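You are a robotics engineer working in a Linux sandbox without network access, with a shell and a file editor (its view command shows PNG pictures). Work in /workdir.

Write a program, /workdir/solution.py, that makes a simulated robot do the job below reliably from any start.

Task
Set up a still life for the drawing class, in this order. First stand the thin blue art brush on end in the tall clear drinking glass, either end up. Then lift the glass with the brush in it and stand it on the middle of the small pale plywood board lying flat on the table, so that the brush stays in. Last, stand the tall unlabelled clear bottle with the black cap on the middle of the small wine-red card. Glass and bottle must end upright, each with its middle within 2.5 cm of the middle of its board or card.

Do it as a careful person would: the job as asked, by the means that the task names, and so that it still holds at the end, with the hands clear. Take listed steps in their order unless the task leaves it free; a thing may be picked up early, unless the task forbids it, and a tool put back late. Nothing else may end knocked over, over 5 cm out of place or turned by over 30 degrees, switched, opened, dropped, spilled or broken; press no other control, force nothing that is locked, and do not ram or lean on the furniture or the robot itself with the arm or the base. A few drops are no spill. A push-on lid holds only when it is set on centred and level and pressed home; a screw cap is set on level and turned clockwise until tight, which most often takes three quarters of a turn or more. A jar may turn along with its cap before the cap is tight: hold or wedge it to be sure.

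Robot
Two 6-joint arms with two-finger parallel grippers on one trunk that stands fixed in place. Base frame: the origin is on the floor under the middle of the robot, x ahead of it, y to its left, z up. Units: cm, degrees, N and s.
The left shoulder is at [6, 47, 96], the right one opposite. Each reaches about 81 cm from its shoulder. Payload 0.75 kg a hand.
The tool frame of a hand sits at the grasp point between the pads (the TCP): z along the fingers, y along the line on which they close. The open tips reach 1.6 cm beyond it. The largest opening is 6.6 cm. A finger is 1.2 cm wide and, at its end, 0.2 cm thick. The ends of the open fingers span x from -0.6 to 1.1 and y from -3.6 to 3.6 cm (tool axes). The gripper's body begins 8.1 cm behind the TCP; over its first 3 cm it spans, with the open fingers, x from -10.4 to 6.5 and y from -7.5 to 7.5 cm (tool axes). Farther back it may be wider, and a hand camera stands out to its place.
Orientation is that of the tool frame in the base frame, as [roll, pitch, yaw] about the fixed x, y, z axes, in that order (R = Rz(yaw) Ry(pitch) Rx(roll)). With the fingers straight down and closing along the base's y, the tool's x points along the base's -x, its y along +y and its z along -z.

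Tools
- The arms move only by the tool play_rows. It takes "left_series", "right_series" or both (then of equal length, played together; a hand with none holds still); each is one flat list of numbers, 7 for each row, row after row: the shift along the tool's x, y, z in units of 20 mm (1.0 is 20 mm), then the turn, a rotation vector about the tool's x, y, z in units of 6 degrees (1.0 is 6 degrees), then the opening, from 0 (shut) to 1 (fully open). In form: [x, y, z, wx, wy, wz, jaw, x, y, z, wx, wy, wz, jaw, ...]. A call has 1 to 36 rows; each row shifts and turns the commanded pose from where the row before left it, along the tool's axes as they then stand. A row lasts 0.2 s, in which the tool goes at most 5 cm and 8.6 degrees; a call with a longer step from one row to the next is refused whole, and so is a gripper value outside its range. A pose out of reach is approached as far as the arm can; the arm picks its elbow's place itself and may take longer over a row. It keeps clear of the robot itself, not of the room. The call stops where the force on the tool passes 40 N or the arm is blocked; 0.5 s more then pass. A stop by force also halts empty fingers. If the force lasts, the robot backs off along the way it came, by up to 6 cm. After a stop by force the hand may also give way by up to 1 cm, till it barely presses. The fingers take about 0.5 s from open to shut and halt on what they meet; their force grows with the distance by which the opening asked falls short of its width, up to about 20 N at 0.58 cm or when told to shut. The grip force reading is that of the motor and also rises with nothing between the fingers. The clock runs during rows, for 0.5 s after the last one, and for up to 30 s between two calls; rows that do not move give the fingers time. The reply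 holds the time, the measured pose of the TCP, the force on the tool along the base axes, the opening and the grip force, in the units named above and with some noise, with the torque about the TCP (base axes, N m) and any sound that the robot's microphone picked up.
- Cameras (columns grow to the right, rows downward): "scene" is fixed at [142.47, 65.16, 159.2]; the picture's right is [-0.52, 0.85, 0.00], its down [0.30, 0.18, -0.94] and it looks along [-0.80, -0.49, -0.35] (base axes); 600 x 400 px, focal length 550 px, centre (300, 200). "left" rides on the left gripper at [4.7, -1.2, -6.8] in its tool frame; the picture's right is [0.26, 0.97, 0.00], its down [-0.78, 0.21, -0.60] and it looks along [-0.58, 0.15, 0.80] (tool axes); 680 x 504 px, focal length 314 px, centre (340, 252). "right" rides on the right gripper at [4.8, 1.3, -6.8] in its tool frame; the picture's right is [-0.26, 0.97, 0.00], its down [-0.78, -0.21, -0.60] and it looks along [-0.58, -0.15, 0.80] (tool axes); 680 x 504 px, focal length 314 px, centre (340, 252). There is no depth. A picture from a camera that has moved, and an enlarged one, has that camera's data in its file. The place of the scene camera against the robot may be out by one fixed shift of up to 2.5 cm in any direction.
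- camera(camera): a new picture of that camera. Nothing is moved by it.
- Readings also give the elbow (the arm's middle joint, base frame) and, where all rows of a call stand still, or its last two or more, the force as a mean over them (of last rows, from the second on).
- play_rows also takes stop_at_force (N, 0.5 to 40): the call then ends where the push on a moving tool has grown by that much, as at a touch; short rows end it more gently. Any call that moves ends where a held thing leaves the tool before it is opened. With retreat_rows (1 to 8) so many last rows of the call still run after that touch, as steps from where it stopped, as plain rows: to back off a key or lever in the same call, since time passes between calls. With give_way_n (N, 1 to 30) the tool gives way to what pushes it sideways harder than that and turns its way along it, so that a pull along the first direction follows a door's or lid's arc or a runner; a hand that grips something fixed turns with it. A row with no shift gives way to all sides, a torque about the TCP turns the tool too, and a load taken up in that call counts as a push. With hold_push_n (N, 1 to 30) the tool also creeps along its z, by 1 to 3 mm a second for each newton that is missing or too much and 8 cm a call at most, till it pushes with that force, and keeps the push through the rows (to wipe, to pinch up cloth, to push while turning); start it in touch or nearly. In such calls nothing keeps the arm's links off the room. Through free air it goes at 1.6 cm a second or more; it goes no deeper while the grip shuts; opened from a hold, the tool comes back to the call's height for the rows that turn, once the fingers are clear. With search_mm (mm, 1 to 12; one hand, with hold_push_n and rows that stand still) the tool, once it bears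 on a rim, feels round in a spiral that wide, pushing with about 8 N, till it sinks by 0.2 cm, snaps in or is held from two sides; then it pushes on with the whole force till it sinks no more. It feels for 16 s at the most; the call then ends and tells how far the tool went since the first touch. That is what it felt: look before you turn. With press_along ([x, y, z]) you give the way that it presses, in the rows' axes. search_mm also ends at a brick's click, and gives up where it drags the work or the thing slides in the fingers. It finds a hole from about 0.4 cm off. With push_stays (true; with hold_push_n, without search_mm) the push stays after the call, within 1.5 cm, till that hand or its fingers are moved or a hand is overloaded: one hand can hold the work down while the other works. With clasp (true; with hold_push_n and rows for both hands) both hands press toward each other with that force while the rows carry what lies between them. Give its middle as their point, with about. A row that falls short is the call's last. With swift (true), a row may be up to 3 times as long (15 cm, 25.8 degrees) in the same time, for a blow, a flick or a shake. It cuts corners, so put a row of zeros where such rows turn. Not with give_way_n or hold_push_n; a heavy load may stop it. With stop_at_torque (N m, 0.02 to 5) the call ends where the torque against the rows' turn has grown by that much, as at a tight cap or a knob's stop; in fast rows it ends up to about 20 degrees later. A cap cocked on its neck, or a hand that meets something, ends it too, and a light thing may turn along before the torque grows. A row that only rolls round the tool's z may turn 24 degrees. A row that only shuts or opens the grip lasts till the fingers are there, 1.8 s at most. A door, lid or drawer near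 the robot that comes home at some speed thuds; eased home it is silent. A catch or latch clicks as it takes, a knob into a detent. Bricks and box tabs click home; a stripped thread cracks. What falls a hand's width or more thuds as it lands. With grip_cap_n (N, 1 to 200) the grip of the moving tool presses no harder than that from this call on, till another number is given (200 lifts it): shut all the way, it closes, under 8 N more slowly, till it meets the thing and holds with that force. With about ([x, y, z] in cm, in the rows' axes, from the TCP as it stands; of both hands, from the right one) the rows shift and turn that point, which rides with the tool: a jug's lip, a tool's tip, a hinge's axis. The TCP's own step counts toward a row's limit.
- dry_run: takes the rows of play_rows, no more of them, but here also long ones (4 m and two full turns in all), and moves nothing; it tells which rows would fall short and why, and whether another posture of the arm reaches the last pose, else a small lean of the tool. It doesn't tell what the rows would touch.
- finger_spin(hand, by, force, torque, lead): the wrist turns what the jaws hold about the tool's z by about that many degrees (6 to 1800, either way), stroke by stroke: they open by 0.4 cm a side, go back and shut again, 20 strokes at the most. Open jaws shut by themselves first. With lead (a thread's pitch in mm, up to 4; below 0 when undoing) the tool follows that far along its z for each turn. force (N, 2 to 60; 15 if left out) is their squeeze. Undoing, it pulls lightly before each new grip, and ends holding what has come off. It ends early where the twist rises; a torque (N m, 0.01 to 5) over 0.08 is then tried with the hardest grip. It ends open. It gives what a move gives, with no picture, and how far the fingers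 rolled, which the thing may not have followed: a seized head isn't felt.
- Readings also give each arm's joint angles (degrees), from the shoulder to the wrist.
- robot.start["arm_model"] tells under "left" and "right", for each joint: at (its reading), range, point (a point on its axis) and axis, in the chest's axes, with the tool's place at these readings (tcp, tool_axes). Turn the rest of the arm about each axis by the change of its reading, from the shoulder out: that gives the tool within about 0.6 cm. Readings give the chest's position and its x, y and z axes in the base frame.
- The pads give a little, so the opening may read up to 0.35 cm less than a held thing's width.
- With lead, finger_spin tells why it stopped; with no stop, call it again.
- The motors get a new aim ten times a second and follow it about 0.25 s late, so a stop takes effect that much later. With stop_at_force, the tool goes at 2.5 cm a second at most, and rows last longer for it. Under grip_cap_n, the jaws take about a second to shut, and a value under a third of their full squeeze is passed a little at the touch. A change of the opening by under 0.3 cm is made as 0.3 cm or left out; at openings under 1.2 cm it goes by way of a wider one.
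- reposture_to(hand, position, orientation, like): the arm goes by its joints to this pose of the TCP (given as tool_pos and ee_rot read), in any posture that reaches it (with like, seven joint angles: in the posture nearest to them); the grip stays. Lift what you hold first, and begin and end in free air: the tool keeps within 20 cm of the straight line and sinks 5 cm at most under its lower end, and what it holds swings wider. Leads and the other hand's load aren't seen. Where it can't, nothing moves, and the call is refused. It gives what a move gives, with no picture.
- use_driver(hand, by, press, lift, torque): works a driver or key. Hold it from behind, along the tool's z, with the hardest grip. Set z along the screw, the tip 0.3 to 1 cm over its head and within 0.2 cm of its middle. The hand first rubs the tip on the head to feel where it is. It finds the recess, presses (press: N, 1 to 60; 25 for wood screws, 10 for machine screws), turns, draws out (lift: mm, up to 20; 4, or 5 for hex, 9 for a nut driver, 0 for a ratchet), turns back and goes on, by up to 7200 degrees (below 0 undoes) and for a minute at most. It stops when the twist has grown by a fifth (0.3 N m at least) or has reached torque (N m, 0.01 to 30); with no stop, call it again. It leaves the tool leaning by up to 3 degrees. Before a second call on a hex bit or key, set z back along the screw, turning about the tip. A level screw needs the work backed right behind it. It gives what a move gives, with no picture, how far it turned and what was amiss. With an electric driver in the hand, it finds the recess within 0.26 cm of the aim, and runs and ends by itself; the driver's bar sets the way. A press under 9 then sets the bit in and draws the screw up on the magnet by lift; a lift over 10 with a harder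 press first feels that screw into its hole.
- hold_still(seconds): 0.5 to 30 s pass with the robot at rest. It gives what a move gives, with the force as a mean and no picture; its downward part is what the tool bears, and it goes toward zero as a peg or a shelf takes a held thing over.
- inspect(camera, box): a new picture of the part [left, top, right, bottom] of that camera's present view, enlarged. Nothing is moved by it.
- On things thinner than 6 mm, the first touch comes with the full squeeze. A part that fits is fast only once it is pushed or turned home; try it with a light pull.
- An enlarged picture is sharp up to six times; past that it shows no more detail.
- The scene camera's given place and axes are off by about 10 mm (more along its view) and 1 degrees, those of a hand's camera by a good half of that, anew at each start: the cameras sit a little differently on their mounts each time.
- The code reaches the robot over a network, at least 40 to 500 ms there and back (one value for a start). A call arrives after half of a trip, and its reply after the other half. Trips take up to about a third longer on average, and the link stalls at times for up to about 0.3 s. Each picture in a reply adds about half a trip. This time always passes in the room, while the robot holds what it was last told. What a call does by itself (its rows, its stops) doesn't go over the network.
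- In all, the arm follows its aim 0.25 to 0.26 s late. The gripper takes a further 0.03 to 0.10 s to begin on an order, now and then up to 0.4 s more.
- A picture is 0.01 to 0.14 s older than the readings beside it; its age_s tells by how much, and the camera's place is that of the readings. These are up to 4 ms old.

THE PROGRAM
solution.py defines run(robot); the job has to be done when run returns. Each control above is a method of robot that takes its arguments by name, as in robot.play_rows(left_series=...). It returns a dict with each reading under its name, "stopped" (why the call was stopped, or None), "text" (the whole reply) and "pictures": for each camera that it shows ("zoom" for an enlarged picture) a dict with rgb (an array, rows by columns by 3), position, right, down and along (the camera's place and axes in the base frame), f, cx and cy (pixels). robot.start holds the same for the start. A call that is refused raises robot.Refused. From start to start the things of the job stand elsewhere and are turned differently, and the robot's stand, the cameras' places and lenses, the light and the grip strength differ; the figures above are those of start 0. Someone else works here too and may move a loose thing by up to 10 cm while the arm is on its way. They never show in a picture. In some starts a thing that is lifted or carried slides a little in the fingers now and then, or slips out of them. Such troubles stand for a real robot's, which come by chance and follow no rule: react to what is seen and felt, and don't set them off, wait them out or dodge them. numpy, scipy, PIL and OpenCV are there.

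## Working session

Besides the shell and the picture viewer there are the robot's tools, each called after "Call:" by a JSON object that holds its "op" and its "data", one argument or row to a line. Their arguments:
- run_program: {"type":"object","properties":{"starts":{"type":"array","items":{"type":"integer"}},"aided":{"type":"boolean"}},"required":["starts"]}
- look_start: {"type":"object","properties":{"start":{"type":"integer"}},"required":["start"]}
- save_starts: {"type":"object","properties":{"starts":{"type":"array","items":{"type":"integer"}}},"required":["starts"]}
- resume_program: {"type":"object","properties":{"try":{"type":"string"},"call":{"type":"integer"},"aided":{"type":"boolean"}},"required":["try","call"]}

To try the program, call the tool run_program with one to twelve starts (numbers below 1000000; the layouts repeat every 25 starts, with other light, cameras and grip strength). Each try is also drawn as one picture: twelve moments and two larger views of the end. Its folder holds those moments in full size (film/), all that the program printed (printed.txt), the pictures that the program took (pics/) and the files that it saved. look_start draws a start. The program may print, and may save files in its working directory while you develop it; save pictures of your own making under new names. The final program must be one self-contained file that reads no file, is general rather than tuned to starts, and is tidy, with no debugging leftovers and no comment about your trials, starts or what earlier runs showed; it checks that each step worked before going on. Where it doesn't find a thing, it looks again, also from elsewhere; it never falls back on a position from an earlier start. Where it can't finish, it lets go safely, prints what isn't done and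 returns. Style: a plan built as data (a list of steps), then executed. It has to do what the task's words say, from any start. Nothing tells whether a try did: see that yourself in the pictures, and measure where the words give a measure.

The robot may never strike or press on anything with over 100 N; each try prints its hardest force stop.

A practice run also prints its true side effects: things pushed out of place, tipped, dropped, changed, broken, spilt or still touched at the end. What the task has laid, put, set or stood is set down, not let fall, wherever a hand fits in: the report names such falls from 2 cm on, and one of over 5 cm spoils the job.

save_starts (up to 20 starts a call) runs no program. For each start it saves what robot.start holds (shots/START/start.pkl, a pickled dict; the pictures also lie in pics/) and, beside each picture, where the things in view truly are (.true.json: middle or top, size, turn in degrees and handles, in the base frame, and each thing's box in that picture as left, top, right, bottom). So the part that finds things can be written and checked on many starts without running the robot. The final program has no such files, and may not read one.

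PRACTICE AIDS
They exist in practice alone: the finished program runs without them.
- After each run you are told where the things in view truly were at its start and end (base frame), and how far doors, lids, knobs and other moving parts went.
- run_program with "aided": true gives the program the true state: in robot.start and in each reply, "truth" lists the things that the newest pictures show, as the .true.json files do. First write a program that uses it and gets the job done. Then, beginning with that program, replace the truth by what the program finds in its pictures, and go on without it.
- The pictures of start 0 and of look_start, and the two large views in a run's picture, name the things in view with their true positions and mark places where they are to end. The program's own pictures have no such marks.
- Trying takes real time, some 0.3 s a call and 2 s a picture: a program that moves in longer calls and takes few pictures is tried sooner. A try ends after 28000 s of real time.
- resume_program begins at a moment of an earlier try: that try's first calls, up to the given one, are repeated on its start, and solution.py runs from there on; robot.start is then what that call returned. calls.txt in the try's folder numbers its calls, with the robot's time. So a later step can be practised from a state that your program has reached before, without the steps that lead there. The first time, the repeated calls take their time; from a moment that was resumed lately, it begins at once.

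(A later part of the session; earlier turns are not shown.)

```bash
cd /workdir && cat src/5_stand.py src/7_plan.py devwrap.py
```

```text
# ---------------------------------------------------------------- glass and bottle onto board and card

@dataclass(frozen=True)
class SideGrip:
    below: float        # the TCP below the origin of the thing's outline
    pitch: float        # of the fingers, so that the gripper clears the table
    widths: tuple       # the range of openings at which the thing is held
    over: Thing         # what it has to clear on its way

    def tool(self, point, heading, back=0.0, up=0.0):
        return point - back * along(heading) + up * UP, side_grip(heading, self.pitch)


SIDE_GRIPS = {GLASS: SideGrip(3.5, 13.0, (5.0, 6.45), BOARD), BOTTLE: SideGrip(2.4, 3.0, (2.0, 4.6), CARD)}
STATIONS = [(14.0, 9.0), (8.5, 4.5), (4.2, 1.8)]    # behind and above the grip, where the hand looks
CLEAR = 1.8                                         # under a carried thing
DRAG = 0.3                                          # how far the open fingers may draw it back with them


def carry_height(cell, thing):
    """The height of a thing's origin while it is carried."""
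    return max(TABLE + SIDE_GRIPS[thing].over.height + thing.height, cell.poses[thing][0][2]) + CLEAR


def side_options(cell, arm, thing, point, stations, rise):
    """Cost of each heading from which the hand can come to a grip point and go straight up from it."""
    options = {}
    for aside in range(-84, 85, 7):
        heading = bearing(point - arm.shoulder) + aside
        poses = [SIDE_GRIPS[thing].tool(point, heading, *station) for station in [*stations, (0, -0.7), (0, rise)]]
        path = arm.line(*poses, spare=0.7)
        if path is not None:
            room = (cell.gaps(arm, arm.hull(path), skip=thing)[:, 1:]).min()
            if room > 1.5:
                options[heading] = arm.strain(path) + 3 * ramp(room, 6, 1.5) + abs(abs(aside) - 30) / 60
    return options


def carry_way(cell, arm, thing, start, end, spare=0.0):
    """The way of a carried thing between two tool poses, bent round what stands between; None if there is none."""
    load = body(thing, compose(invert(start), (start[0] + SIDE_GRIPS[thing].below * UP, np.eye(3))))
    across = np.cross(UP, end[0] - start[0]) / max(apart(end[0], start[0]), 1)
    halfway = spin(Rotation.from_matrix(end[1] @ start[1].T).as_rotvec(degrees=True) / 2) @ start[1]
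    for bend in (0, 5, -5, 10, -10, 16, -16):
        path = arm.line(start, ((start[0] + end[0]) / 2 + bend * across, halfway), end, spare=spare)
        if path is None:
            continue
        gaps, pos = cell.gaps(arm, arm.hull(path, load=load), skip=thing)[:, 1:], arm.forward(path)[0]
        if thing is BOTTLE and BOARD in cell.poses:
            gaps = np.c_[gaps, [cell.beyond(BOARD, point) - 3.2 for point in pos]]
        gaps = np.c_[gaps, pos[:, 0] - WORK_AREA[0][0]]
        if np.all(gaps >= np.minimum(3.5, np.minimum(gaps[0], gaps[-1]) - 0.4)):
            return path
    return None


def plan_move(cell, thing, place):
    """The arm, and its headings for taking a thing and for setting it down on a place; None if there is none."""
    grip = SIDE_GRIPS[thing]
    source, goal = cell.poses[thing][0] - grip.below * UP, place + (thing.height - grip.below) * UP
    height = carry_height(cell, thing) - grip.below
    for arm in cell.nearest_arms((source + goal) / 2):
        cell.park(cell.other(arm))
        takes = side_options(cell, arm, thing, source, STATIONS, height - source[2])
        puts = side_options(cell, arm, thing, goal, STATIONS[1:], height - goal[2])
        if thing is GLASS and cell.lean is not None:
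            takes = {way: cost + 3 * ramp(along(way) @ cell.lean, -0.3, -0.8) for way, cost in takes.items()}
        for take, put in sorted(product(takes, puts), key=lambda p: takes[p[0]] + puts[p[1]] + abs(p[0] - p[1]) / 80):
            if carry_way(cell, arm, thing, grip.tool(source, take, up=height - source[2]),
                         grip.tool(goal, put, up=height - goal[2]), spare=0.4) is not None:
                return arm, take, put
    return None


def close_in(cell, arm, thing, heading):
    """Bring the open fingers round a standing thing from the side, station by station."""
    grip = SIDE_GRIPS[thing]
    below, nominal = grip.below, side_grip(heading, grip.pitch)
    sighting, first, uprights = None, None, []
    point, axes = cell.poses[thing][0] - below * UP, nominal
    for back, up in STATIONS + STATIONS[-1:] * 3:
        if first:
            arm.glide(grip.tool(point, heading, back, up)[0], axes, speed=0.35)
        view, before = arm.look(), point
        if first:
            sighting = search(view, thing, arm.pos + error.T @ (point + below * UP - arm.pos), 1.5)
        else:
            sighting = search(view, thing, point + below * UP, 5)
        if not sighting:
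            raise cell.lose(thing)
        uprights.append(sighting.axes[:, 2])
        level = swing(unit(np.sum(uprights, axis=0)), UP)
        offset = level @ (sighting.pos - arm.pos) - below * UP
        first = first or (arm.pos, sighting.pos - arm.pos)
        drift = bearing(arm.pos - first[0]) - bearing(level @ (first[1] - sighting.pos + arm.pos))
        yaw = np.clip((drift + 180) % 360 - 180, -5, 5) * ramp(apart(arm.pos, first[0]), 2, 8)
        error = spin(yaw * UP) @ level
        point, axes = arm.pos + spin(yaw * UP) @ offset, error.T @ nominal
        cell.poses[thing] = np.r_[point[:2], cell.poses[thing][0][2]], np.eye(3)
        aside = abs(np.cross(along(heading), point - arm.pos)[2])
        if back == STATIONS[-1][0] and aside < (0.2 if thing is GLASS else 0.4) and apart(point, before) < 0.6:
            break
    else:
        if aside > 0.5:
            raise Trouble(f"the hand won't line up with the {thing.name}")
    arm.glide(point - 0.5 * along(heading), axes, speed=0.2)
    return point


def check_hold(arm):
    """Note how the glass or bottle hangs in the fingers now, by the hand's own camera."""
    thing, view = arm.held, arm.look()
    sighting = search(view, thing, arm.carried[0] - 0.8 * UP, 2.6, lean=12, credit=0.25)
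    if not sighting or sighting.pos[2] - arm.pos[2] < SIDE_GRIPS[thing].below - 2:
        raise Trouble(f"the {thing.name} has slid in the fingers")
    arm.hold = compose(invert(arm.pose), (sighting.pos, sighting.axes))


def steady(arm, level):
    """Bring the held thing upright and its origin to a height, however it has slid."""
    for _ in range(3):
        check_hold(arm)
        rise, axis, righting = level - arm.carried[0][2], arm.hold[1][:, 2], np.eye(3)
        if axis @ arm.plumb < np.cos(np.radians(3.5)):
            righting, arm.plumb = swing(axis, arm.plumb), axis
            arm.taken_at = arm.taken_at[0], arm.taken_at[1] @ righting
        elif abs(rise) < 0.5:
            return
        arm.glide(arm.pos + rise * UP, arm.axes @ righting, speed=0.2, within=0.3)


def lift_standing(cell, arm, thing, heading):
    """Grip a standing thing and raise it for carrying; gives the height at which this arm then has its origin."""
    grip, rise = SIDE_GRIPS[thing], carry_height(cell, thing) - cell.poses[thing][0][2]
    cell.travel(arm, arm.solve(*grip.tool(cell.poses[thing][0] - grip.below * UP, heading, *STATIONS[0])))
    point = close_in(cell, arm, thing, heading)
    arm.set_jaw(0)
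    if not grip.widths[0] < arm.width < grip.widths[1]:
        raise Trouble(f"the fingers missed the {thing.name}")
    arm.held, arm.taken_at = thing, arm.pose
    arm.hold = compose(invert(arm.pose), (point + grip.below * UP, np.eye(3)))
    del cell.poses[thing]
    check_hold(arm)
    arm.plumb, level = arm.hold[1][:, 2], arm.carried[0][2] + rise
    arm.glide(*shifted(arm.pose, rise * UP), speed=0.2, within=0.3)
    steady(arm, level)
    return level


def carry(cell, arm, place, swivel, level):
    """Take the held thing over a place, with a look at the hold before it can pass an edge there."""
    for short_of in (14.5, 0):
        end = np.r_[place[:2], arm.pos[2] + level - arm.carried[0][2]], spin(swivel * UP) @ arm.taken_at[1]
        path = carry_way(cell, arm, arm.held, arm.pose, end)
        if path is None:
            raise Trouble(f"there is no clear way for the {arm.held.name}")
        count = np.argmax([apart(pos, place) < short_of for pos in arm.forward(path)[0]] + [True])
        if count > 1:
            arm.follow(path[:count], 0.3)
            steady(arm, level)


def release_standing(cell, arm, farthest):
    """Lower the held thing until it stands, and draw the fingers back low enough not to catch on a collar."""
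    thing = arm.held
    arm.touch_down(arm.pose, farthest)
    place, touched, back = arm.carried[0], arm.pose, -along(bearing(arm.axes[:, 2]))
    arm.set_jaw(min(arm.width + 2, OPENING))
    arm.held = None
    cell.poses[thing] = np.r_[place[:2], cell.rest(place) + thing.height], np.eye(3)
    for sink in (1.2, 2.4):
        arm.glide(*shifted(touched, -sink * UP), speed=0.2, free=False)
        if arm.jaw < 1:
            arm.set_jaw(OPENING)
        arm.glide(*shifted(touched, 4 * back - sink * UP), speed=0.25)
        sighting = search(arm.look(), thing, place + 1.5 * back, 3.5)
        if not sighting or (sighting.pos - place) @ back < 2.5:
            break
    arm.glide(*shifted(touched, STATIONS[1][0] * back + STATIONS[1][1] * UP), speed=0.25)


def put_standing_down(cell, arm):
    """Set the held glass or bottle down where it is, or where it was taken unless the ground there is surely even."""
    pos, axes = arm.taken_at
    sunk = arm.pos[2] < pos[2] - 2.5
    if sunk:
        arm.glide(np.r_[arm.pos[:2], pos[2] + 2 * CLEAR], arm.axes, speed=0.2)
    if sunk or not set(SLABS) <= set(cell.poses) or abs(cell.beyond(BOARD, arm.pos)) < 4.2:
        path = carry_way(cell, arm, arm.held, arm.pose, (np.r_[pos[:2], arm.pos[2]], axes))
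        if path is not None:
            arm.follow(path, 0.3)
    release_standing(cell, arm, 8.0)


def on_target(cell, thing, target):
    """Points on the target and on the thing when that stands on it."""
    pose = cell.poses[target]
    return np.vstack([extent(target, pose), extent(thing, shifted(pose, thing.height * UP))])


def stand_on(thing, target, cell):
    """Carry the glass or the bottle low over the table, line it up by the other hand's camera and set it down."""
    cell.find([BOARD, CARD, GLASS, BOTTLE])
    move = plan_move(cell, thing, cell.poses[target][0])
    if not move:
        raise cell.lose(thing, f"can't be brought to the {target.name}")
    arm, take, put = move
    height = carry_height(cell, thing)
    level = lift_standing(cell, arm, thing, take)
    watcher, views, offset = cell.other(arm), None, np.zeros(3)
    for _ in range(6):
        middle = cell.poses[target][0]
        carry(cell, arm, middle + offset, put - take, level)
        expected = np.r_[(arm.pos - offset)[:2], height + arm.carried[0][2] - level]
        from_here = [cell.anchor(watcher.look(), target)] if views else []
        views = views or cell.watch(watcher, target, on_target(cell, thing, target), 36, 48)
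        for view in chain(from_here, views):
            sighting = view and search(view, thing, expected, 4, lean=9, credit=0.18)
            if sighting or apart(middle, cell.poses[target][0]) > 0:
                break
        else:
            raise cell.lose(target, f"doesn't show with the {thing.name} over it")
        if apart(middle, cell.poses[target][0]) > 0:
            views = None
            continue
        foot = sighting.foot(thing, expected[2] - thing.height)
        offset = (arm.pos - foot) * [1, 1, 0]
        if apart(foot, middle) < 1.2:
            break
    else:
        raise Trouble(f"the {thing.name} won't line up with the {target.name}")
    carry(cell, arm, middle + offset + DRAG * along(put), put - take, level)
    release_standing(cell, arm, CLEAR + 3)


def stands_on(thing, target, cell):
    """Look whether the thing stands upright well within the allowed distance of the target's middle."""
    cell.find([thing, target])
    middle = cell.poses[target][0]
    if apart(cell.poses[thing][0], middle) > 7:
        return False
    for view in cell.watch(cell.nearest_arms(middle)[0], target, on_target(cell, thing, target), 34, 48):
        middle = cell.poses[target][0]
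        sighting = search(view, thing, middle + thing.height * UP, 5)
        if sighting:
            foot = sighting.foot(thing, middle[2])
            cell.poses[thing] = np.r_[foot[:2], middle[2] + thing.height], np.eye(3)
            return apart(foot, middle) < 1.9
    cell.lose(thing)
    return False


# ---------------------------------------------------------------- the plan

@dataclass(frozen=True)
class Step:
    aim: str
    do: callable
    holds: callable


PLAN = [
    Step("stand the brush in the glass", put_brush_in_glass, brush_is_in_glass),
    Step("stand the glass on the board", partial(stand_on, GLASS, BOARD), partial(stands_on, GLASS, BOARD)),
    Step("stand the bottle on the card", partial(stand_on, BOTTLE, CARD), partial(stands_on, BOTTLE, CARD)),
]
ATTEMPTS = 5    # at each step


def let_go(cell, arm):
    """Put back what a hand still holds, and get its open fingers away from the things."""
    if arm.held and not arm.slipped:
        arm.set_jaw(0)
    if arm.held and (arm.slipped or arm.width < 0.15):
        arm.held, arm.slipped, cell.lost_at = None, False, arm.pos
    if arm.held:
        (put_brush_back if arm.held is BRUSH else put_standing_down)(cell, arm)
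    if arm.pos[0] > WORK_AREA[0][0] - 6 and arm.pos[2] < TABLE + 24:
        if arm.jaw < BRUSH_JAW / OPENING:
            arm.set_jaw(BRUSH_JAW if arm.pos[2] < TABLE + 6 else OPENING)
        arm.withdraw()
    if arm.jaw < 1:
        arm.set_jaw(OPENING)


def guarded(action, cell):
    """An action's result; after a trouble, None, with the hands free again."""
    troubles = (Trouble, cell.robot.Refused)
    try:
        if not any(arm.held for arm in cell.arms.values()):
            return action(cell)
    except troubles as trouble:
        print(f"Trouble: {trouble}.")
    for arm in cell.arms.values():
        for _ in range(3):
            with suppress(*troubles):
                let_go(cell, arm)
                break
    return None


def run(robot):
    """Work at the first step that doesn't hold; after each attempt, check all steps begun so far."""
    cell, done, attempts = Cell(robot), 0, [0] * len(PLAN)
    while done < len(PLAN) and attempts[done] < ATTEMPTS:
        attempts[done] += 1
        guarded(PLAN[done].do, cell)
        done = next((k for k, step in enumerate(PLAN) if not (attempts[k] and guarded(step.holds, cell))), len(PLAN))
    guarded(Cell.park, cell)
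    print("Not done: " + "; ".join(step.aim for step in PLAN[done:]) + "." if PLAN[done:] else "Done.")


# ---- development logging
import pickle, time, traceback
from dataclasses import replace
LOG, TXT, CLOCK = [], [], [0.0]
np.set_printoptions(precision=2, suppress=True, linewidth=200)
def say(*a): TXT.append(f'{CLOCK[0]:5.0f} ' + ' '.join(str(x) for x in a))
def _wrap(owner, name, after=None, before=None):
    f = owner[name] if isinstance(owner, dict) else getattr(owner, name)
    def g(*a, **k):
        if before: before(*a, **k)
        r = f(*a, **k)
        if after: after(r, *a, **k)
        return r
    owner.__setitem__(name, g) if isinstance(owner, dict) else setattr(owner, name, g)
_vinit = View.__init__
def _vi(self, picture, pose=None, fingers=()):
    _vinit(self, picture, pose, fingers); self.k = sum(e[0] == 'view' for e in LOG); LOG.append(('view', picture, pose, fingers, TRUTH[0]))
View.__init__ = _vi
TRUTH = [None]; FORCE = [{}]; NOW = [None]
def _near(arm):
    return ' '.join(f"{SHORT[t['name']]}{np.array(t['centre'])}" for t in NOW[0] or [] if SHORT.get(t['name']) in ('glass', 'bottle', 'brush') and apart(t['centre'], arm.pos) < 11)
SHORT = {'art brush': 'brush', 'tall glass': 'glass', 'drawing ink bottle': 'bottle', 'rough plywood blank': 'board', 'book cover board': 'card'}
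def _truth(name):
    for t in TRUTH[0] or []:
        if SHORT.get(t['name']) == name: return f"true {np.array(t['centre']).round(1)}"
    return ''
_search = search
def search(view, thing, near=None, *a, **k):
    r = _search(view, replace(thing, enough=-9), near, *a, **k); ok = r is not None and r.score > thing.enough - (0 if near is None else k.get('credit', 0.1))
    LOG.append(('search', view.k, (view.eye, view.axes), thing.name, near, a, k, r and (r.pos, r.axes, r.score)))
    say(f'  v{view.k} {thing.name}', 'wide' if near is None else 'near', r and f'{r.score:.2f} {r.pos} lean {np.degrees(r.axes[:2, 2]).round(1)} place {r.place.round(1)}', '' if ok else 'NO', _truth(thing.name))
    return r if ok else None
def _pb(r, views, places, axes):
    LOG.append(('pick', [v.k for v in views], [(v.eye, v.axes) for v in views], 'brush', (r.pos, r.axes, r.score)))
    say(f'  v{[v.k for v in views]} brush {r.score:.2f} ends', body(BRUSH, (r.pos, r.axes))[[0, -1]].round(1).tolist(), _truth('brush'))
_wrap(globals(), 'pick_brush_pose', _pb)
import sys
def _st(r, views, thing, *a, **k):
    if sys._getframe(2).f_code.co_name not in ('search', '<genexpr>', 'pick_brush_pose'):
        LOG.append(('search', views[0].k, (views[0].eye, views[0].axes), thing.name, None, a, k, (r.pos, r.axes, r.score)))
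        say(f'  v{views[0].k} settle {thing.name} {r.score:.2f} {r.pos} yaw {bearing(r.axes[:, 0]):.1f} lean {np.degrees(r.axes[:2, 2]).round(1)}', _truth(thing.name))
_wrap(globals(), 'settle', _st)
_wrap(globals(), 'plan_brush_grip', lambda r, c, room: say('brush grip', room, r and (r[0].side, r[1]), 'glass', c.poses[GLASS][0]))
_wrap(globals(), 'plan_move', lambda r, c, t, g: say('move', t.name, g, r and (r[0].side, round(r[1]), round(r[2]))))
_wrap(Arm, 'set_jaw', lambda r, s, w: say(s.side, 'jaw', w, '->', s.width, s.pos, _near(s)))
_wrap(Arm, 'follow', lambda r, s, path, speed=1, free=True: say(f'    {s.side[0]} to', s.forward(path[-1])[0], 'off', s.pos - s.forward(path[-1])[0], '' if free else 'touch', f'w{s.width} f{FORCE[0].get(s.side + "_finger_force")}' if s.held else '', _near(s)))
def _check(step):
    def holds(cell):
        say('CHECK', step.aim); r = step.holds(cell); say('  ->', r); LOG.append(('check', step.aim, r)); return r
    def do(cell):
        say('DO', step.aim); LOG.append(('do', step.aim)); return step.do(cell)
    return Step(step.aim, do, holds)
PLAN = [_check(step) for step in PLAN]
_wrap(Arm, 'look', lambda r, s: LOG.append(('state', r.k, s.side, {a.side: (a.pose, a.held and a.held.name, a.hold, a.taken_at, a.width) for a in CELL[0].arms.values()}, {t.name: p for t, p in CELL[0].poses.items()})))
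CELL = [None]
_wrap(Cell, '__init__', lambda r, s, robot: CELL.__setitem__(0, s))
_tinit = Trouble.__init__
def _ti(self, *a): _tinit(self, *a); say('TROUBLE', *a)
Trouble.__init__ = _ti
class _Robot:
    def __init__(s, r): s.r = r; s.start = r.start; s.Refused = r.Refused; s.n = 0
    def __getattr__(s, n):
        def f(**k):
            r = getattr(s.r, n)(**k); s.n += 1
            if 'clock' in r: CLOCK[0] = r['clock']
            if r.get('truth') and r.get('pictures'): TRUTH[0] = r['truth']
            NOW[0] = r.get('truth'); FORCE[0] = r
            if r.get('stopped') or 'out of reach' in r.get('text', ''): say('STOP call', s.n, r['stopped'], '|', r['text'][:400].replace('\n', ' '))
            elif 'sound' in r.get('text', '') or 'heard' in r.get('text', ''): say('SOUND call', s.n, r['text'][-200:].replace('\n', ' '))
            return r
        return f
_run = run
def run(robot):
    try: _run(_Robot(robot))
    except Exception: say(traceback.format_exc()); print('CRASH', traceback.format_exc()[-100:])
    finally:
        T = {SHORT.get(t['name']): t['centre'] for t in (robot.camera(camera='scene').get('truth') or [])} if robot.start.get('truth') else {}
        if all(n in T for n in SHORT.values()): print(f"OFF glass {apart(T['glass'], T['board']):.1f} bottle {apart(T['bottle'], T['card']):.1f}")
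        open('log.txt', 'w').write('\n'.join(TXT) + '\n'); pickle.dump(LOG, open('log.pkl', 'wb'))
```

```bash
cd /workdir && cat src/6_brush.py
```

```text
# ---------------------------------------------------------------- the brush into the glass

PINCH = np.array([0.25, 0.0, 1.1])      # where a thing pinched off the table lies in the tool frame
BRUSH_JAW = 2.6                         # opening with which the fingers come down round the brush
HOVER, SIGHTED_HOVER = 5.0, 2.6         # of the brush's tip over the rim, by the arm's reading and by sight
LEAN = 7.0                              # of the brush as it goes in, so that it settles away from the hand


@dataclass(frozen=True)
class BrushGrip:
    """A grip near one end of the brush, with the longer part along the tool's -x."""
    end: int            # 1 if the bristles go in first, -1 if the handle does
    length: float       # of the longer part
    tilt: float         # of the fingers toward the longer part
    roll: float         # about the brush

    @property
    def tip(self):
        return BRUSH_ENDS[self.end > 0]

    def tool(self, brush):
        axes = turn("ZXY", bearing(self.end * brush[1][:, 0]), self.roll, 180 - self.tilt)
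        return brush[0] + (self.tip - self.length * self.end) * brush[1][:, 0] - axes @ PINCH, axes

    def stations(self, brush):
        """The places from which the hand looks at the brush as it comes down."""
        pos, axes = self.tool(brush)
        return [(pos + axes @ way, axes) for way in ([2.5, 0, -13], [0, 0, -5.5], [0, 0, -2.2])]


def entry_poses(rim, heading, hold, grip, hover):
    """Tool poses with the brush's tip over the rim, then on the floor of the glass, then drawn back."""
    ahead, down = along(heading), grip.end * hold[1][:, 0]
    axes = side_grip(heading, LEAN + np.degrees(np.arctan2(down[2], -down[0])))
    axes = swing(axes @ down, -unit(UP + np.tan(np.radians(LEAN)) * ahead)) @ axes
    tip = axes @ (hold[0] + grip.tip * hold[1][:, 0])
    over, inside = rim + hover * UP + 0.3 * ahead - tip, rim - (GLASS_FLOOR - 0.4) * UP - 0.8 * ahead - tip
    inside[2] = max(inside[2], rim[2] + 2.2)
    return [(over, axes), (inside, axes), (inside - 8 * ahead + 4 * UP, axes)]


def plan_entry(cell, arm, hold, grip, hover=HOVER, spare=1.3):
    """The cost and heading of the best way to put the held brush into the glass."""
    rim, best = cell.poses[GLASS][0], (np.inf, None)
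    for aside in range(-80, 81, 8):
        heading = bearing(rim - arm.shoulder) + aside
        path = arm.line(*entry_poses(rim, heading, hold, grip, hover), spare=spare)
        if path is not None:
            room = cell.gaps(arm, arm.hull(path), skip=GLASS).min()
            if room > 2:
                best = min(best, (arm.strain(path) + 2 * ramp(room, 7, 2) + abs(aside - 30) / 100, heading))
    return best


def room_at_brush(cell, arm, path):
    """How far a hand stays from the other things as it comes down to the brush."""
    return min(cell.gaps(arm, arm.hull(path, jaw=5))[:, 1:].min(), 3 * cell.beyond(BOARD, arm.forward(path[-1])[0]) - 5)


def plan_brush_grip(cell, least_room):
    """The best arm and grip among those that can also put the brush into the glass; None if there is none."""
    brush = cell.poses[BRUSH]
    for arm in cell.nearest_arms(brush[0]):
        cell.park(cell.other(arm))
        options = []
        for (end, length), tilt in product(((1, 16.6), (1, 20.0), (-1, 16.0), (-1, 17.8)), range(-15, 36, 10)):
            entry = None
            for roll in range(-32, 33, 8):
                grip = BrushGrip(end, length, tilt, roll)
                path = arm.line(*grip.stations(brush), shifted(grip.tool(brush), -0.7 * UP), spare=0.4)
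                room = -np.inf if path is None else room_at_brush(cell, arm, path)
                if room > least_room:
                    entry = entry or plan_entry(cell, arm, compose(invert(grip.tool(brush)), brush), grip)
                    cost = arm.strain(path) + 6 * ramp(room, 5, 0.8) ** 2 + (roll / 14) ** 2 + abs(tilt - 12) / 40
                    if entry[1] is not None:
                        options.append((cost + 0.2 * abs(length - 16.4) + entry[0], grip))
        if options:
            return arm, min(options, key=lambda option: option[0])[1]
    return None


def make_room(cell):
    """Stand the glass aside, if there is a free spot that leaves a hand room to take the brush."""
    cell.park()
    stood, brush = cell.poses[GLASS], body(BRUSH, cell.poses[BRUSH])
    spots = [spot for spot in stood[0] + lattice(range(1, 14, 4), spread(28, 4), [-GLASS.height])
             if min(apart(spot, point) for point in brush) > 10 and apart(spot, cell.poses[BOTTLE][0]) > 18
             and min(cell.beyond(slab, spot) for slab in SLABS) > 7 and apart(spot, stood[0]) > 6]
    for spot in sorted(spots, key=partial(apart, stood[0])):
        cell.poses[GLASS] = spot + GLASS.height * UP, stood[1]
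        helps = plan_brush_grip(cell, 4.5)
        cell.poses[GLASS] = stood
        move = helps and plan_move(cell, GLASS, spot)
        if move:
            arm, take, put = move
            carry(cell, arm, spot, put - take, lift_standing(cell, arm, GLASS, take))
            put_standing_down(cell, arm)
            return


def take_brush(cell):
    """Pinch the brush off the table, steering by the hand's own camera."""
    for room in (2.0, 3.0, 4.0):
        plan = plan_brush_grip(cell, room)
        if not plan:
            make_room(cell)
            plan = plan_brush_grip(cell, 1.0)
        if not plan:
            raise cell.lose(BRUSH, "lies where no hand can take it")
        (arm, grip), believed = plan, cell.poses[BRUSH]
        cell.travel(arm, arm.solve(*grip.stations(believed)[0]))
        sighting = search(arm.look(), BRUSH, believed[0], 8)
        if not sighting:
            raise cell.lose(BRUSH)
        cell.note(BRUSH, sighting)
        brush = sighting.pos, cell.poses[BRUSH][1]
        path = arm.line(arm.pose, *grip.stations(brush)[1:], shifted(grip.tool(brush), -0.9 * UP))
        if brush[1][:, 0] @ believed[1][:, 0] > 0.95 and path is not None and room_at_brush(cell, arm, path) > 0.8:
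            break
    else:
        raise Trouble("found no steady way to the brush")
    for station, jaw, leeway in ((1, BRUSH_JAW, (0.6, 0.6, 0.5, 1, 1, 3)), (2, None, (0.3, 0.3, 0.2, 0.5, 0.5, 1))):
        arm.glide(*grip.stations(brush)[station], speed=0.35)
        sighting = settle([arm.look()], BRUSH, (sighting.pos, sighting.axes), 0.5, leeway=leeway)
        if sighting.score < 0.3:
            raise cell.lose(BRUSH)
        brush = sighting.pos, spin(bearing(sighting.axes[:, 0]) * UP)
        if jaw:
            arm.set_jaw(jaw)
    pos, axes = grip.tool(brush)
    down = unit(axes[:, 1] * axes[2, 1] - UP)
    above = pos - 1.5 * down, axes
    arm.glide(*above, speed=0.25)
    arm.touch_down(above, 5.0, down)
    arm.set_jaw(1.5)
    arm.set_jaw(0)
    if not 0.15 < arm.width < 1.3:
        raise Trouble("the fingers missed the brush")
    arm.held, arm.hold = BRUSH, compose(invert(grip.tool(brush)), brush)
    arm.taken_at = arm.pose
    del cell.poses[BRUSH]
    arm.glide(*shifted(arm.pose, -6 * arm.axes[:, 2]), speed=0.3)
    return arm, grip


def sight_held_brush(cell, arm):
    """The held brush's pose against the glass, from two places of the other hand; None if the glass was moved."""
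    rim, expected = cell.poses[GLASS][0], arm.carried
    points = np.vstack([extent(GLASS, cell.poses[GLASS]), body(BRUSH, expected)])
    pinch = arm.pos + arm.axes @ PINCH
    twists = spin(lattice(spread(4, 4), spread(28, 4), [0]) @ [np.cross(UP, arm.axes[:, 1]), arm.axes[:, 1], UP])
    shifts = lattice(*[spread(3.5, 0.7)] * 2, spread(2.4, 1.2))
    places = (pinch + twists @ (expected[0] - pinch) + shifts[:, None]).reshape(-1, 3)
    axes = np.tile(twists @ expected[1], (len(shifts), 1, 1))
    views = []
    for view in cell.watch(cell.other(arm), GLASS, points, 36, 38):
        if apart(cell.poses[GLASS][0], rim) > 0:
            return None
        for earlier in views:
            if unit(view.eye - rim) @ unit(earlier.eye - rim) < min(0.91 + 0.025 * len(views), 0.975):
                sighting = pick_brush_pose([view, earlier], places, axes)
                if sighting.score > 0.45:
                    return sighting.pos, sighting.axes
        views.append(view)
    raise Trouble("can't see the brush over the glass")


def put_brush_in_glass(cell):
    cell.find(THINGS)
    arm, grip = take_brush(cell)
    heading, hover = None, HOVER
    for _ in range(6):
        rim = cell.poses[GLASS][0]
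        if heading is None:
            heading = plan_entry(cell, arm, arm.hold, grip, hover, spare=0.2)[1]
            if heading is None:
                raise Trouble("the brush can't be brought to the glass")
            cell.travel(arm, arm.solve(*entry_poses(rim, heading, arm.hold, grip, hover)[0]))
        arm.glide(*entry_poses(rim, heading, arm.hold, grip, hover)[0], speed=0.3, within=0.4)
        brush = sight_held_brush(cell, arm)
        if brush is None:
            heading, hover = None, HOVER
            continue
        arm.hold, hover = compose(invert(arm.pose), brush), SIGHTED_HOVER
        over, inside, away = entry_poses(rim, heading, arm.hold, grip, hover)
        if arm.line(arm.pose, over, inside, away) is None:
            heading = None
        elif apart(body(BRUSH, brush)[-(grip.end > 0)], rim) < 1.2:
            break
    else:
        raise Trouble("the brush won't line up with the glass")
    arm.glide(*over, speed=0.3, within=0.3)
    arm.glide(*inside, speed=0.3, free=False)
    arm.set_jaw(BRUSH_JAW)
    arm.held, cell.lean = None, along(heading)
    arm.glide(*away, speed=0.3)
    arm.set_jaw(OPENING)


def put_brush_back(cell, arm):
    """Lay the held brush down where it was taken."""
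    tip = min(body(BRUSH, arm.carried), key=lambda point: point[2])
    if GLASS in cell.poses and apart(tip, cell.poses[GLASS][0]) < 5 and tip[2] < cell.poses[GLASS][0][2] + HOVER - 1:
        arm.glide(*shifted(arm.pose, (cell.poses[GLASS][0][2] + HOVER - tip[2]) * UP), speed=0.3)
    high, above = (shifted(arm.taken_at, -back * arm.taken_at[1][:, 2]) for back in (7, 2))
    cell.travel(arm, arm.solve(*high))
    arm.glide(*above, speed=0.3)
    arm.touch_down(above, 5.0)
    arm.set_jaw(BRUSH_JAW)
    arm.held, cell.lost_at = None, arm.pos


def brush_is_in_glass(cell):
    """Look from two sides for the brush leaning from the floor of the glass over its rim."""
    if BRUSH in cell.poses:
        return False
    cell.find([GLASS])
    rim = cell.poses[GLASS][0]
    points = np.vstack([extent(GLASS, cell.poses[GLASS]), arc(4, 8, 0, 270, 4) + rim])
    ways, feet, ends = zip(*product(range(0, 360, 6), lattice(*[spread(2.1, 0.7)] * 2, [-GLASS_FLOOR]), (0, 1)))
    rising = unit(2.5 * np.array([along(way) for way in ways]) - feet)
    axis = rising * np.where(ends, -1, 1)[:, None]
    places = rim + feet - np.take(BRUSH_ENDS, ends)[:, None] * axis
    axes = np.stack([axis, unit(np.cross([1, 0, 0], axis)), np.cross(axis, unit(np.cross([1, 0, 0], axis)))], axis=2)
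    views = []
    for view in islice(cell.watch(cell.nearest_arms(rim)[0], GLASS, points, 32, 40), 3):
        for earlier in views:
            sighting = pick_brush_pose([view, earlier], places, axes)
            if sighting.score > 0.27:
                top = max(body(BRUSH, (sighting.pos, sighting.axes)), key=lambda point: point[2])
                cell.lean = along(bearing(top - rim))
                return True
        views.append(view)
    cell.lean = None
    return False
```

Call:
{"op": "run_program", "data": {
  "starts": [69,70,71,72,73,74,75,76,77,78,79,80],
  "aided": true
}}

```text
start 69: the program ran to its end; ended at 380 s after 170 calls; force stops 0; side effects: none; picture: runs/025_start69/film.png
truly, at the start (base frame, cm): art brush middle [63.6, -42.3, 90.5], turned 132.0 degrees; tall glass middle [44.5, -35.4, 97.5], turned -164.0 degrees; rough plywood blank middle [55.9, -10.3, 90.9], turned -173.0 degrees; drawing ink bottle middle [49.9, 18.5, 101.4], turned 167.0 degrees; book cover board middle [45.3, 5.5, 90.1], turned -172.0 degrees; lid middle [49.9, 18.5, 112.3], turned 167.0 degrees
truly, at the end (base frame, cm): art brush middle [57.5, -9.0, 104.2], turned 30.0 degrees; tall glass middle [56.1, -10.0, 99.3], turned -169.0 degrees; rough plywood blank middle [55.9, -10.3, 90.9], turned -173.0 degrees; drawing ink bottle middle [45.5, 4.8, 101.7], turned 161.0 degrees; book cover board middle [45.3, 5.5, 90.1], turned -172.0 degrees
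truly, parts that move: lino brayer roller turns from 0 (shut) to 360 (open) degrees: -4 at the start, -4 to -4 on the way, -4 at the end; wide brayer roller turns from 0 (shut) to 360 (open) degrees: -1.5 at the start, -1.5 to -1.5 on the way, -1.5 at the end
Done.
OFF glass 0.4 bottle 0.7

start 70: the program ran to its end; ended at 313 s after 144 calls; force stops 0; side effects: none; picture: runs/025_start70/film.png
truly, at the start (base frame, cm): art brush middle [61.5, -28.9, 90.5], turned -129.0 degrees; tall glass middle [44.7, -23.2, 97.5], turned 146.0 degrees; rough plywood blank middle [56.0, -6.4, 90.9], turned 9.0 degrees; drawing ink bottle middle [62.0, 11.6, 101.4], turned -122.0 degrees; book cover board middle [45.9, 12.1, 90.1], turned 28.0 degrees
truly, at the end (base frame, cm): art brush middle [57.3, -4.7, 104.3], turned 61.0 degrees; tall glass middle [56.6, -6.4, 99.3], turned 144.0 degrees; rough plywood blank middle [56.0, -6.4, 90.9], turned 9.0 degrees; drawing ink bottle middle [46.1, 11.8, 101.7], turned -124.0 degrees; book cover board middle [45.9, 12.1, 90.1], turned 28.0 degrees; lid middle [46.1, 11.8, 112.6], turned -124.0 degrees
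truly, parts that move: lino brayer roller turns from 0 (shut) to 360 (open) degrees: -4 at the start, -4 to -4 on the way, -4 at the end; wide brayer roller turns from 0 (shut) to 360 (open) degrees: -1.5 at the start, -1.5 to -1.5 on the way, -1.5 at the end; soap spray bottle trigger turns from 0 (shut) to 20 (open) degrees: -0 at the start, -0 to -0 on the way, -0 at the end
Done.
OFF glass 0.6 bottle 0.4

start 71: the program ran to its end; ended at 315 s after 140 calls; force stops 0; side effects: none; picture: runs/025_start71/film.png
truly, at the start (base frame, cm): art brush middle [63.4, -38.2, 90.5], turned 174.0 degrees; tall glass middle [49.2, -25.1, 97.5], turned 142.0 degrees; rough plywood blank middle [47.6, -7.8, 90.9], turned -60.0 degrees; drawing ink bottle middle [56.7, 19.4, 101.4], turned -67.0 degrees; book cover board middle [47.0, 8.4, 90.1], turned -90.0 degrees; lid middle [56.7, 19.4, 112.3], turned -67.0 degrees
truly, at the end (base frame, cm): art brush middle [48.1, -6.3, 103.9], turned 61.0 degrees; tall glass middle [47.7, -7.5, 99.3], turned 150.0 degrees; rough plywood blank middle [47.6, -7.8, 90.9], turned -60.0 degrees; drawing ink bottle middle [47.2, 8.1, 101.7], turned -77.0 degrees; book cover board middle [47.0, 8.4, 90.1], turned -90.0 degrees; lid middle [47.2, 8.1, 112.6], turned -77.0 degrees
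truly, parts that move: lino brayer roller turns from 0 (shut) to 360 (open) degrees: -4 at the start, -4 to -4 on the way, -4 at the end; wide brayer roller turns from 0 (shut) to 360 (open) degrees: -1.5 at the start, -1.5 to -1.5 on the way, -1.5 at the end
Done.
OFF glass 0.3 bottle 0.4

start 72: the program ran to its end; ended at 412 s after 151 calls; force stops 0; side effects: none; picture: runs/025_start72/film.png
truly, at the start (base frame, cm): art brush middle [61.2, -36.0, 90.5], turned 152.0 degrees; tall glass middle [56.6, -16.5, 97.5], turned -95.0 degrees; rough plywood blank middle [58.5, 3.7, 90.9], turned 82.0 degrees; drawing ink bottle middle [65.7, 33.6, 101.4], turned 79.0 degrees; book cover board middle [49.9, 24.5, 90.1], turned 77.0 degrees; lid middle [65.7, 33.6, 112.3], turned 79.0 degrees
truly, at the end (base frame, cm): art brush middle [57.3, 3.3, 103.9], turned 126.0 degrees; tall glass middle [57.9, 2.2, 99.3], turned -49.0 degrees; rough plywood blank middle [58.5, 3.7, 90.9], turned 82.0 degrees; drawing ink bottle middle [50.5, 24.1, 101.7], turned 70.0 degrees; book cover board middle [49.9, 24.5, 90.1], turned 77.0 degrees; lid middle [50.5, 24.1, 112.6], turned 70.0 degrees
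truly, parts that move: lino brayer roller turns from 0 (shut) to 360 (open) degrees: -4 at the start, -4 to -4 on the way, -4 at the end; wide brayer roller turns from 0 (shut) to 360 (open) degrees: -1.5 at the start, -1.5 to -1.5 on the way, -1.5 at the end; soap spray bottle trigger turns from 0 (shut) to 20 (open) degrees: -0 at the start, -0 to -0 on the way, -0 at the end
Done.
OFF glass 1.6 bottle 0.7

start 73: the program ran to its end; ended at 364 s after 160 calls; force stops 0; side effects: none; picture: runs/025_start73/film.png
truly, at the start (base frame, cm): art brush middle [48.4, -31.8, 90.5], turned 27.0 degrees; tall glass middle [58.1, -18.2, 97.5], turned -149.0 degrees; rough plywood blank middle [56.1, -2.2, 90.9], turned -163.0 degrees; drawing ink bottle middle [55.2, 33.5, 101.4], turned -75.0 degrees; book cover board middle [48.6, 18.7, 90.1], turned -61.0 degrees; lid middle [55.2, 33.5, 112.3], turned -75.0 degrees
truly, at the end (base frame, cm): art brush middle [57.3, -0.3, 104.2], turned -101.0 degrees; tall glass middle [56.6, -2.1, 99.3], turned -139.0 degrees; rough plywood blank middle [56.1, -2.2, 90.9], turned -163.0 degrees; drawing ink bottle middle [48.1, 18.6, 101.7], turned -86.0 degrees; book cover board middle [48.6, 18.7, 90.1], turned -61.0 degrees; lid middle [48.1, 18.6, 112.6], turned -86.0 degrees
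truly, parts that move: lino brayer roller turns from 0 (shut) to 360 (open) degrees: -4 at the start, -4 to -4 on the way, -4 at the end; wide brayer roller turns from 0 (shut) to 360 (open) degrees: -1.5 at the start, -1.5 to -1.5 on the way, -1.5 at the end
Trouble: the brush isn't where it was.
Done.
OFF glass 0.5 bottle 0.5

start 74: the program ran to its end; ended at 345 s after 156 calls; force stops 0; side effects: none; picture: runs/025_start74/film.png
truly, at the start (base frame, cm): art brush middle [59.9, -37.5, 90.5], turned -131.0 degrees; tall glass middle [43.2, -38.0, 97.5], turned -26.0 degrees; rough plywood blank middle [55.0, -7.6, 90.9], turned -173.0 degrees; drawing ink bottle middle [48.9, 18.2, 101.4], turned -60.0 degrees; book cover board middle [47.0, 7.9, 90.1], turned -90.0 degrees; lid middle [48.9, 18.2, 112.3], turned -60.0 degrees
truly, at the end (base frame, cm): art brush middle [53.6, -6.2, 104.2], turned 113.0 degrees; tall glass middle [54.4, -7.7, 99.3], turned 12.0 degrees; rough plywood blank middle [55.0, -7.6, 90.9], turned -173.0 degrees; drawing ink bottle middle [47.7, 8.1, 101.7], turned -60.0 degrees; book cover board middle [47.0, 7.9, 90.1], turned -90.0 degrees; lid middle [47.7, 8.1, 112.6], turned -60.0 degrees
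truly, parts that move: lino brayer roller turns from 0 (shut) to 360 (open) degrees: -4 at the start, -4 to -4 on the way, -4 at the end; wide brayer roller turns from 0 (shut) to 360 (open) degrees: -1.5 at the start, -1.5 to -1.5 on the way, -1.5 at the end
Done.
OFF glass 0.6 bottle 0.7

start 75: the program ran to its end; ended at 329 s after 151 calls; force stops 0; side effects: none; picture: runs/025_start75/film.png
truly, at the start (base frame, cm): art brush middle [61.5, -28.0, 90.5], turned 131.0 degrees; tall glass middle [45.2, -28.2, 97.5], turned -54.0 degrees; rough plywood blank middle [55.5, -5.3, 90.9], turned 3.0 degrees; drawing ink bottle middle [61.5, 12.9, 101.4], turned -41.0 degrees; book cover board middle [45.7, 14.1, 90.1], turned -173.0 degrees
truly, at the end (base frame, cm): art brush middle [55.7, -4.0, 104.1], turned -88.0 degrees; tall glass middle [55.8, -5.8, 99.3], turned -38.0 degrees; rough plywood blank middle [55.5, -5.3, 90.9], turned 3.0 degrees; drawing ink bottle middle [45.9, 14.1, 101.7], turned -42.0 degrees; book cover board middle [45.7, 14.1, 90.1], turned -173.0 degrees; lid middle [45.9, 14.1, 112.6], turned -42.0 degrees
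truly, parts that move: lino brayer roller turns from 0 (shut) to 360 (open) degrees: -4 at the start, -4 to -4 on the way, -4 at the end; wide brayer roller turns from 0 (shut) to 360 (open) degrees: -1.5 at the start, -1.5 to -1.5 on the way, -1.5 at the end; soap spray bottle trigger turns from 0 (shut) to 20 (open) degrees: -0 at the start, -0 to -0 on the way, -0 at the end
Done.
OFF glass 0.6 bottle 0.2

start 76: the program ran to its end; ended at 322 s after 143 calls; force stops 0; side effects: none; picture: runs/025_start76/film.png
truly, at the start (base frame, cm): art brush middle [60.5, -25.5, 90.5], turned -154.0 degrees; tall glass middle [44.5, -21.1, 97.5], turned 18.0 degrees; rough plywood blank middle [54.8, 0.5, 90.9], turned -9.0 degrees; drawing ink bottle middle [67.5, 33.1, 101.4], turned 115.0 degrees; book cover board middle [44.8, 22.9, 90.1], turned -2.0 degrees; lid middle [67.5, 33.1, 112.3], turned 115.0 degrees
truly, at the end (base frame, cm): art brush middle [55.2, 1.0, 103.9], turned 85.0 degrees; tall glass middle [55.2, -0.2, 99.3], turned 22.0 degrees; rough plywood blank middle [54.8, 0.5, 90.9], turned -9.0 degrees; drawing ink bottle middle [45.4, 23.3, 101.7], turned 103.0 degrees; book cover board middle [44.8, 22.9, 90.1], turned -2.0 degrees; lid middle [45.4, 23.3, 112.6], turned 103.0 degrees
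truly, parts that move: lino brayer roller turns from 0 (shut) to 360 (open) degrees: -4 at the start, -4 to -4 on the way, -4 at the end; wide brayer roller turns from 0 (shut) to 360 (open) degrees: -1.5 at the start, -1.5 to -1.5 on the way, -1.5 at the end; soap spray bottle trigger turns from 0 (shut) to 20 (open) degrees: -0 at the start, -0 to -0 on the way, -0 at the end
Done.
OFF glass 0.8 bottle 0.7

start 77: the program ran to its end; ended at 339 s after 137 calls; force stops 0; side effects: none; picture: runs/025_start77/film.png
truly, at the start (base frame, cm): art brush middle [60.7, -25.2, 90.5], turned -144.0 degrees; tall glass middle [43.6, -31.9, 97.5], turned 156.0 degrees; rough plywood blank middle [48.1, -3.9, 90.9], turned -18.0 degrees; drawing ink bottle middle [71.4, 13.3, 101.4], turned 67.0 degrees; book cover board middle [45.8, 12.5, 90.1], turned -72.0 degrees
truly, at the end (base frame, cm): art brush middle [48.9, -2.5, 104.2], turned 76.0 degrees; tall glass middle [48.3, -4.1, 99.3], turned 174.0 degrees; rough plywood blank middle [48.1, -3.9, 90.9], turned -18.0 degrees; drawing ink bottle middle [46.2, 12.4, 101.7], turned 68.0 degrees; book cover board middle [45.8, 12.5, 90.1], turned -72.0 degrees; lid middle [46.2, 12.4, 112.6], turned 68.0 degrees
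truly, parts that move: lino brayer roller turns from 0 (shut) to 360 (open) degrees: -4 at the start, -4 to -4 on the way, -4 at the end; soap spray bottle trigger turns from 0 (shut) to 20 (open) degrees: -0 at the start, -0 to -0 on the way, -0 at the end; wide brayer roller turns from 0 (shut) to 360 (open) degrees: -1.5 at the start, -1.5 to -1.5 on the way, -1.5 at the end
Done.
OFF glass 0.3 bottle 0.4

start 78: the program ran to its end; ended at 281 s after 133 calls; force stops 1, the hardest at 40 N; side effects: brush jar art brush3 was dragged, not carried; picture: runs/025_start78/film.png
truly, at the start (base frame, cm): art brush middle [61.4, -34.4, 90.5], turned -150.0 degrees; tall glass middle [45.2, -25.3, 97.5], turned 141.0 degrees; rough plywood blank middle [46.2, -4.4, 90.9], turned 92.0 degrees; drawing ink bottle middle [63.5, 30.5, 101.4], turned -49.0 degrees; book cover board middle [44.1, 14.0, 90.1], turned 178.0 degrees; lid middle [63.5, 30.5, 112.3], turned -49.0 degrees
truly, at the end (base frame, cm): art brush middle [54.2, -29.9, 90.4], turned -158.0 degrees; tall glass middle [45.1, -25.0, 97.5], turned 144.0 degrees; rough plywood blank middle [46.2, -4.4, 90.9], turned 92.0 degrees; drawing ink bottle middle [63.5, 30.5, 101.4], turned -49.0 degrees; book cover board middle [44.1, 14.0, 90.1], turned 178.0 degrees; lid middle [63.5, 30.5, 112.3], turned -49.0 degrees
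truly, parts that move: lino brayer roller turns from 0 (shut) to 360 (open) degrees: -4 at the start, -4 to -4 on the way, -4 at the end; wide brayer roller turns from 0 (shut) to 360 (open) degrees: -1.5 at the start, -1.5 to -1.5 on the way, -1.5 at the end
Trouble: the brush isn't where it was.
Trouble: the right arm fell short: stopped in row 4 (right hand): the held thing left the tool; the commanded pose is now the measured one.
Trouble: the fingers missed the brush.
Trouble: the right arm fell short: stopped in row 1 (right hand): the force on the tool passed its limit at 40 N (the readings are from after the stop); the commanded pose is now the measured one.
Trouble: the glass has slid in the fingers.
Not done: stand the brush in the glass; stand the glass on the board; stand the bottle on the card.
OFF glass 20.6 bottle 25.5

start 79: the program ran to its end; ended at 325 s after 143 calls; force stops 0; side effects: none; picture: runs/025_start79/film.png
truly, at the start (base frame, cm): art brush middle [64.0, -30.1, 90.5], turned 53.0 degrees; tall glass middle [55.5, -14.7, 97.5], turned -132.0 degrees; rough plywood blank middle [53.5, 6.3, 90.9], turned 67.0 degrees; drawing ink bottle middle [58.7, 34.3, 101.4], turned 12.0 degrees; book cover board middle [46.5, 29.8, 90.1], turned 3.0 degrees; lid middle [58.7, 34.3, 112.3], turned 12.0 degrees
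truly, at the end (base frame, cm): art brush middle [54.0, 8.4, 104.2], turned -105.0 degrees; tall glass middle [53.8, 6.5, 99.3], turned -124.0 degrees; rough plywood blank middle [53.5, 6.3, 90.9], turned 67.0 degrees; drawing ink bottle middle [46.4, 29.2, 101.7], turned 7.0 degrees; book cover board middle [46.5, 29.8, 90.1], turned 3.0 degrees; lid middle [46.4, 29.2, 112.6], turned 7.0 degrees
truly, parts that move: lino brayer roller turns from 0 (shut) to 360 (open) degrees: -4 at the start, -4 to -4 on the way, -4 at the end; wide brayer roller turns from 0 (shut) to 360 (open) degrees: -1.5 at the start, -1.5 to -1.5 on the way, -1.5 at the end
Done.
OFF glass 0.4 bottle 0.6

start 80: the program ran to its end; ended at 345 s after 141 calls; force stops 0; side effects: none; picture: runs/025_start80/film.png
truly, at the start (base frame, cm): art brush middle [66.3, -26.2, 90.5], turned 129.0 degrees; tall glass middle [52.7, -10.8, 97.5], turned 90.0 degrees; rough plywood blank middle [59.3, 2.6, 90.9], turned 10.0 degrees; drawing ink bottle middle [69.3, 20.7, 101.4], turned -164.0 degrees; book cover board middle [53.9, 21.0, 90.1], turned 104.0 degrees
truly, at the end (base frame, cm): art brush middle [58.7, 2.4, 103.8], turned 133.0 degrees; tall glass middle [59.8, 1.7, 99.3], turned 88.0 degrees; rough plywood blank middle [59.3, 2.6, 90.9], turned 10.0 degrees; drawing ink bottle middle [53.9, 20.6, 101.7], turned -169.0 degrees; book cover board middle [53.9, 21.0, 90.1], turned 104.0 degrees; lid middle [53.9, 20.6, 112.6], turned -169.0 degrees
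truly, parts that move: lino brayer roller turns from 0 (shut) to 360 (open) degrees: -4 at the start, -4 to -4 on the way, -4 at the end; wide brayer roller turns from 0 (shut) to 360 (open) degrees: -1.5 at the start, -1.5 to -1.5 on the way, -1.5 at the end; soap spray bottle trigger turns from 0 (shut) to 20 (open) degrees: -0 at the start, -0 to -0 on the way, -0 at the end
Done.
OFF glass 1.0 bottle 0.4
```

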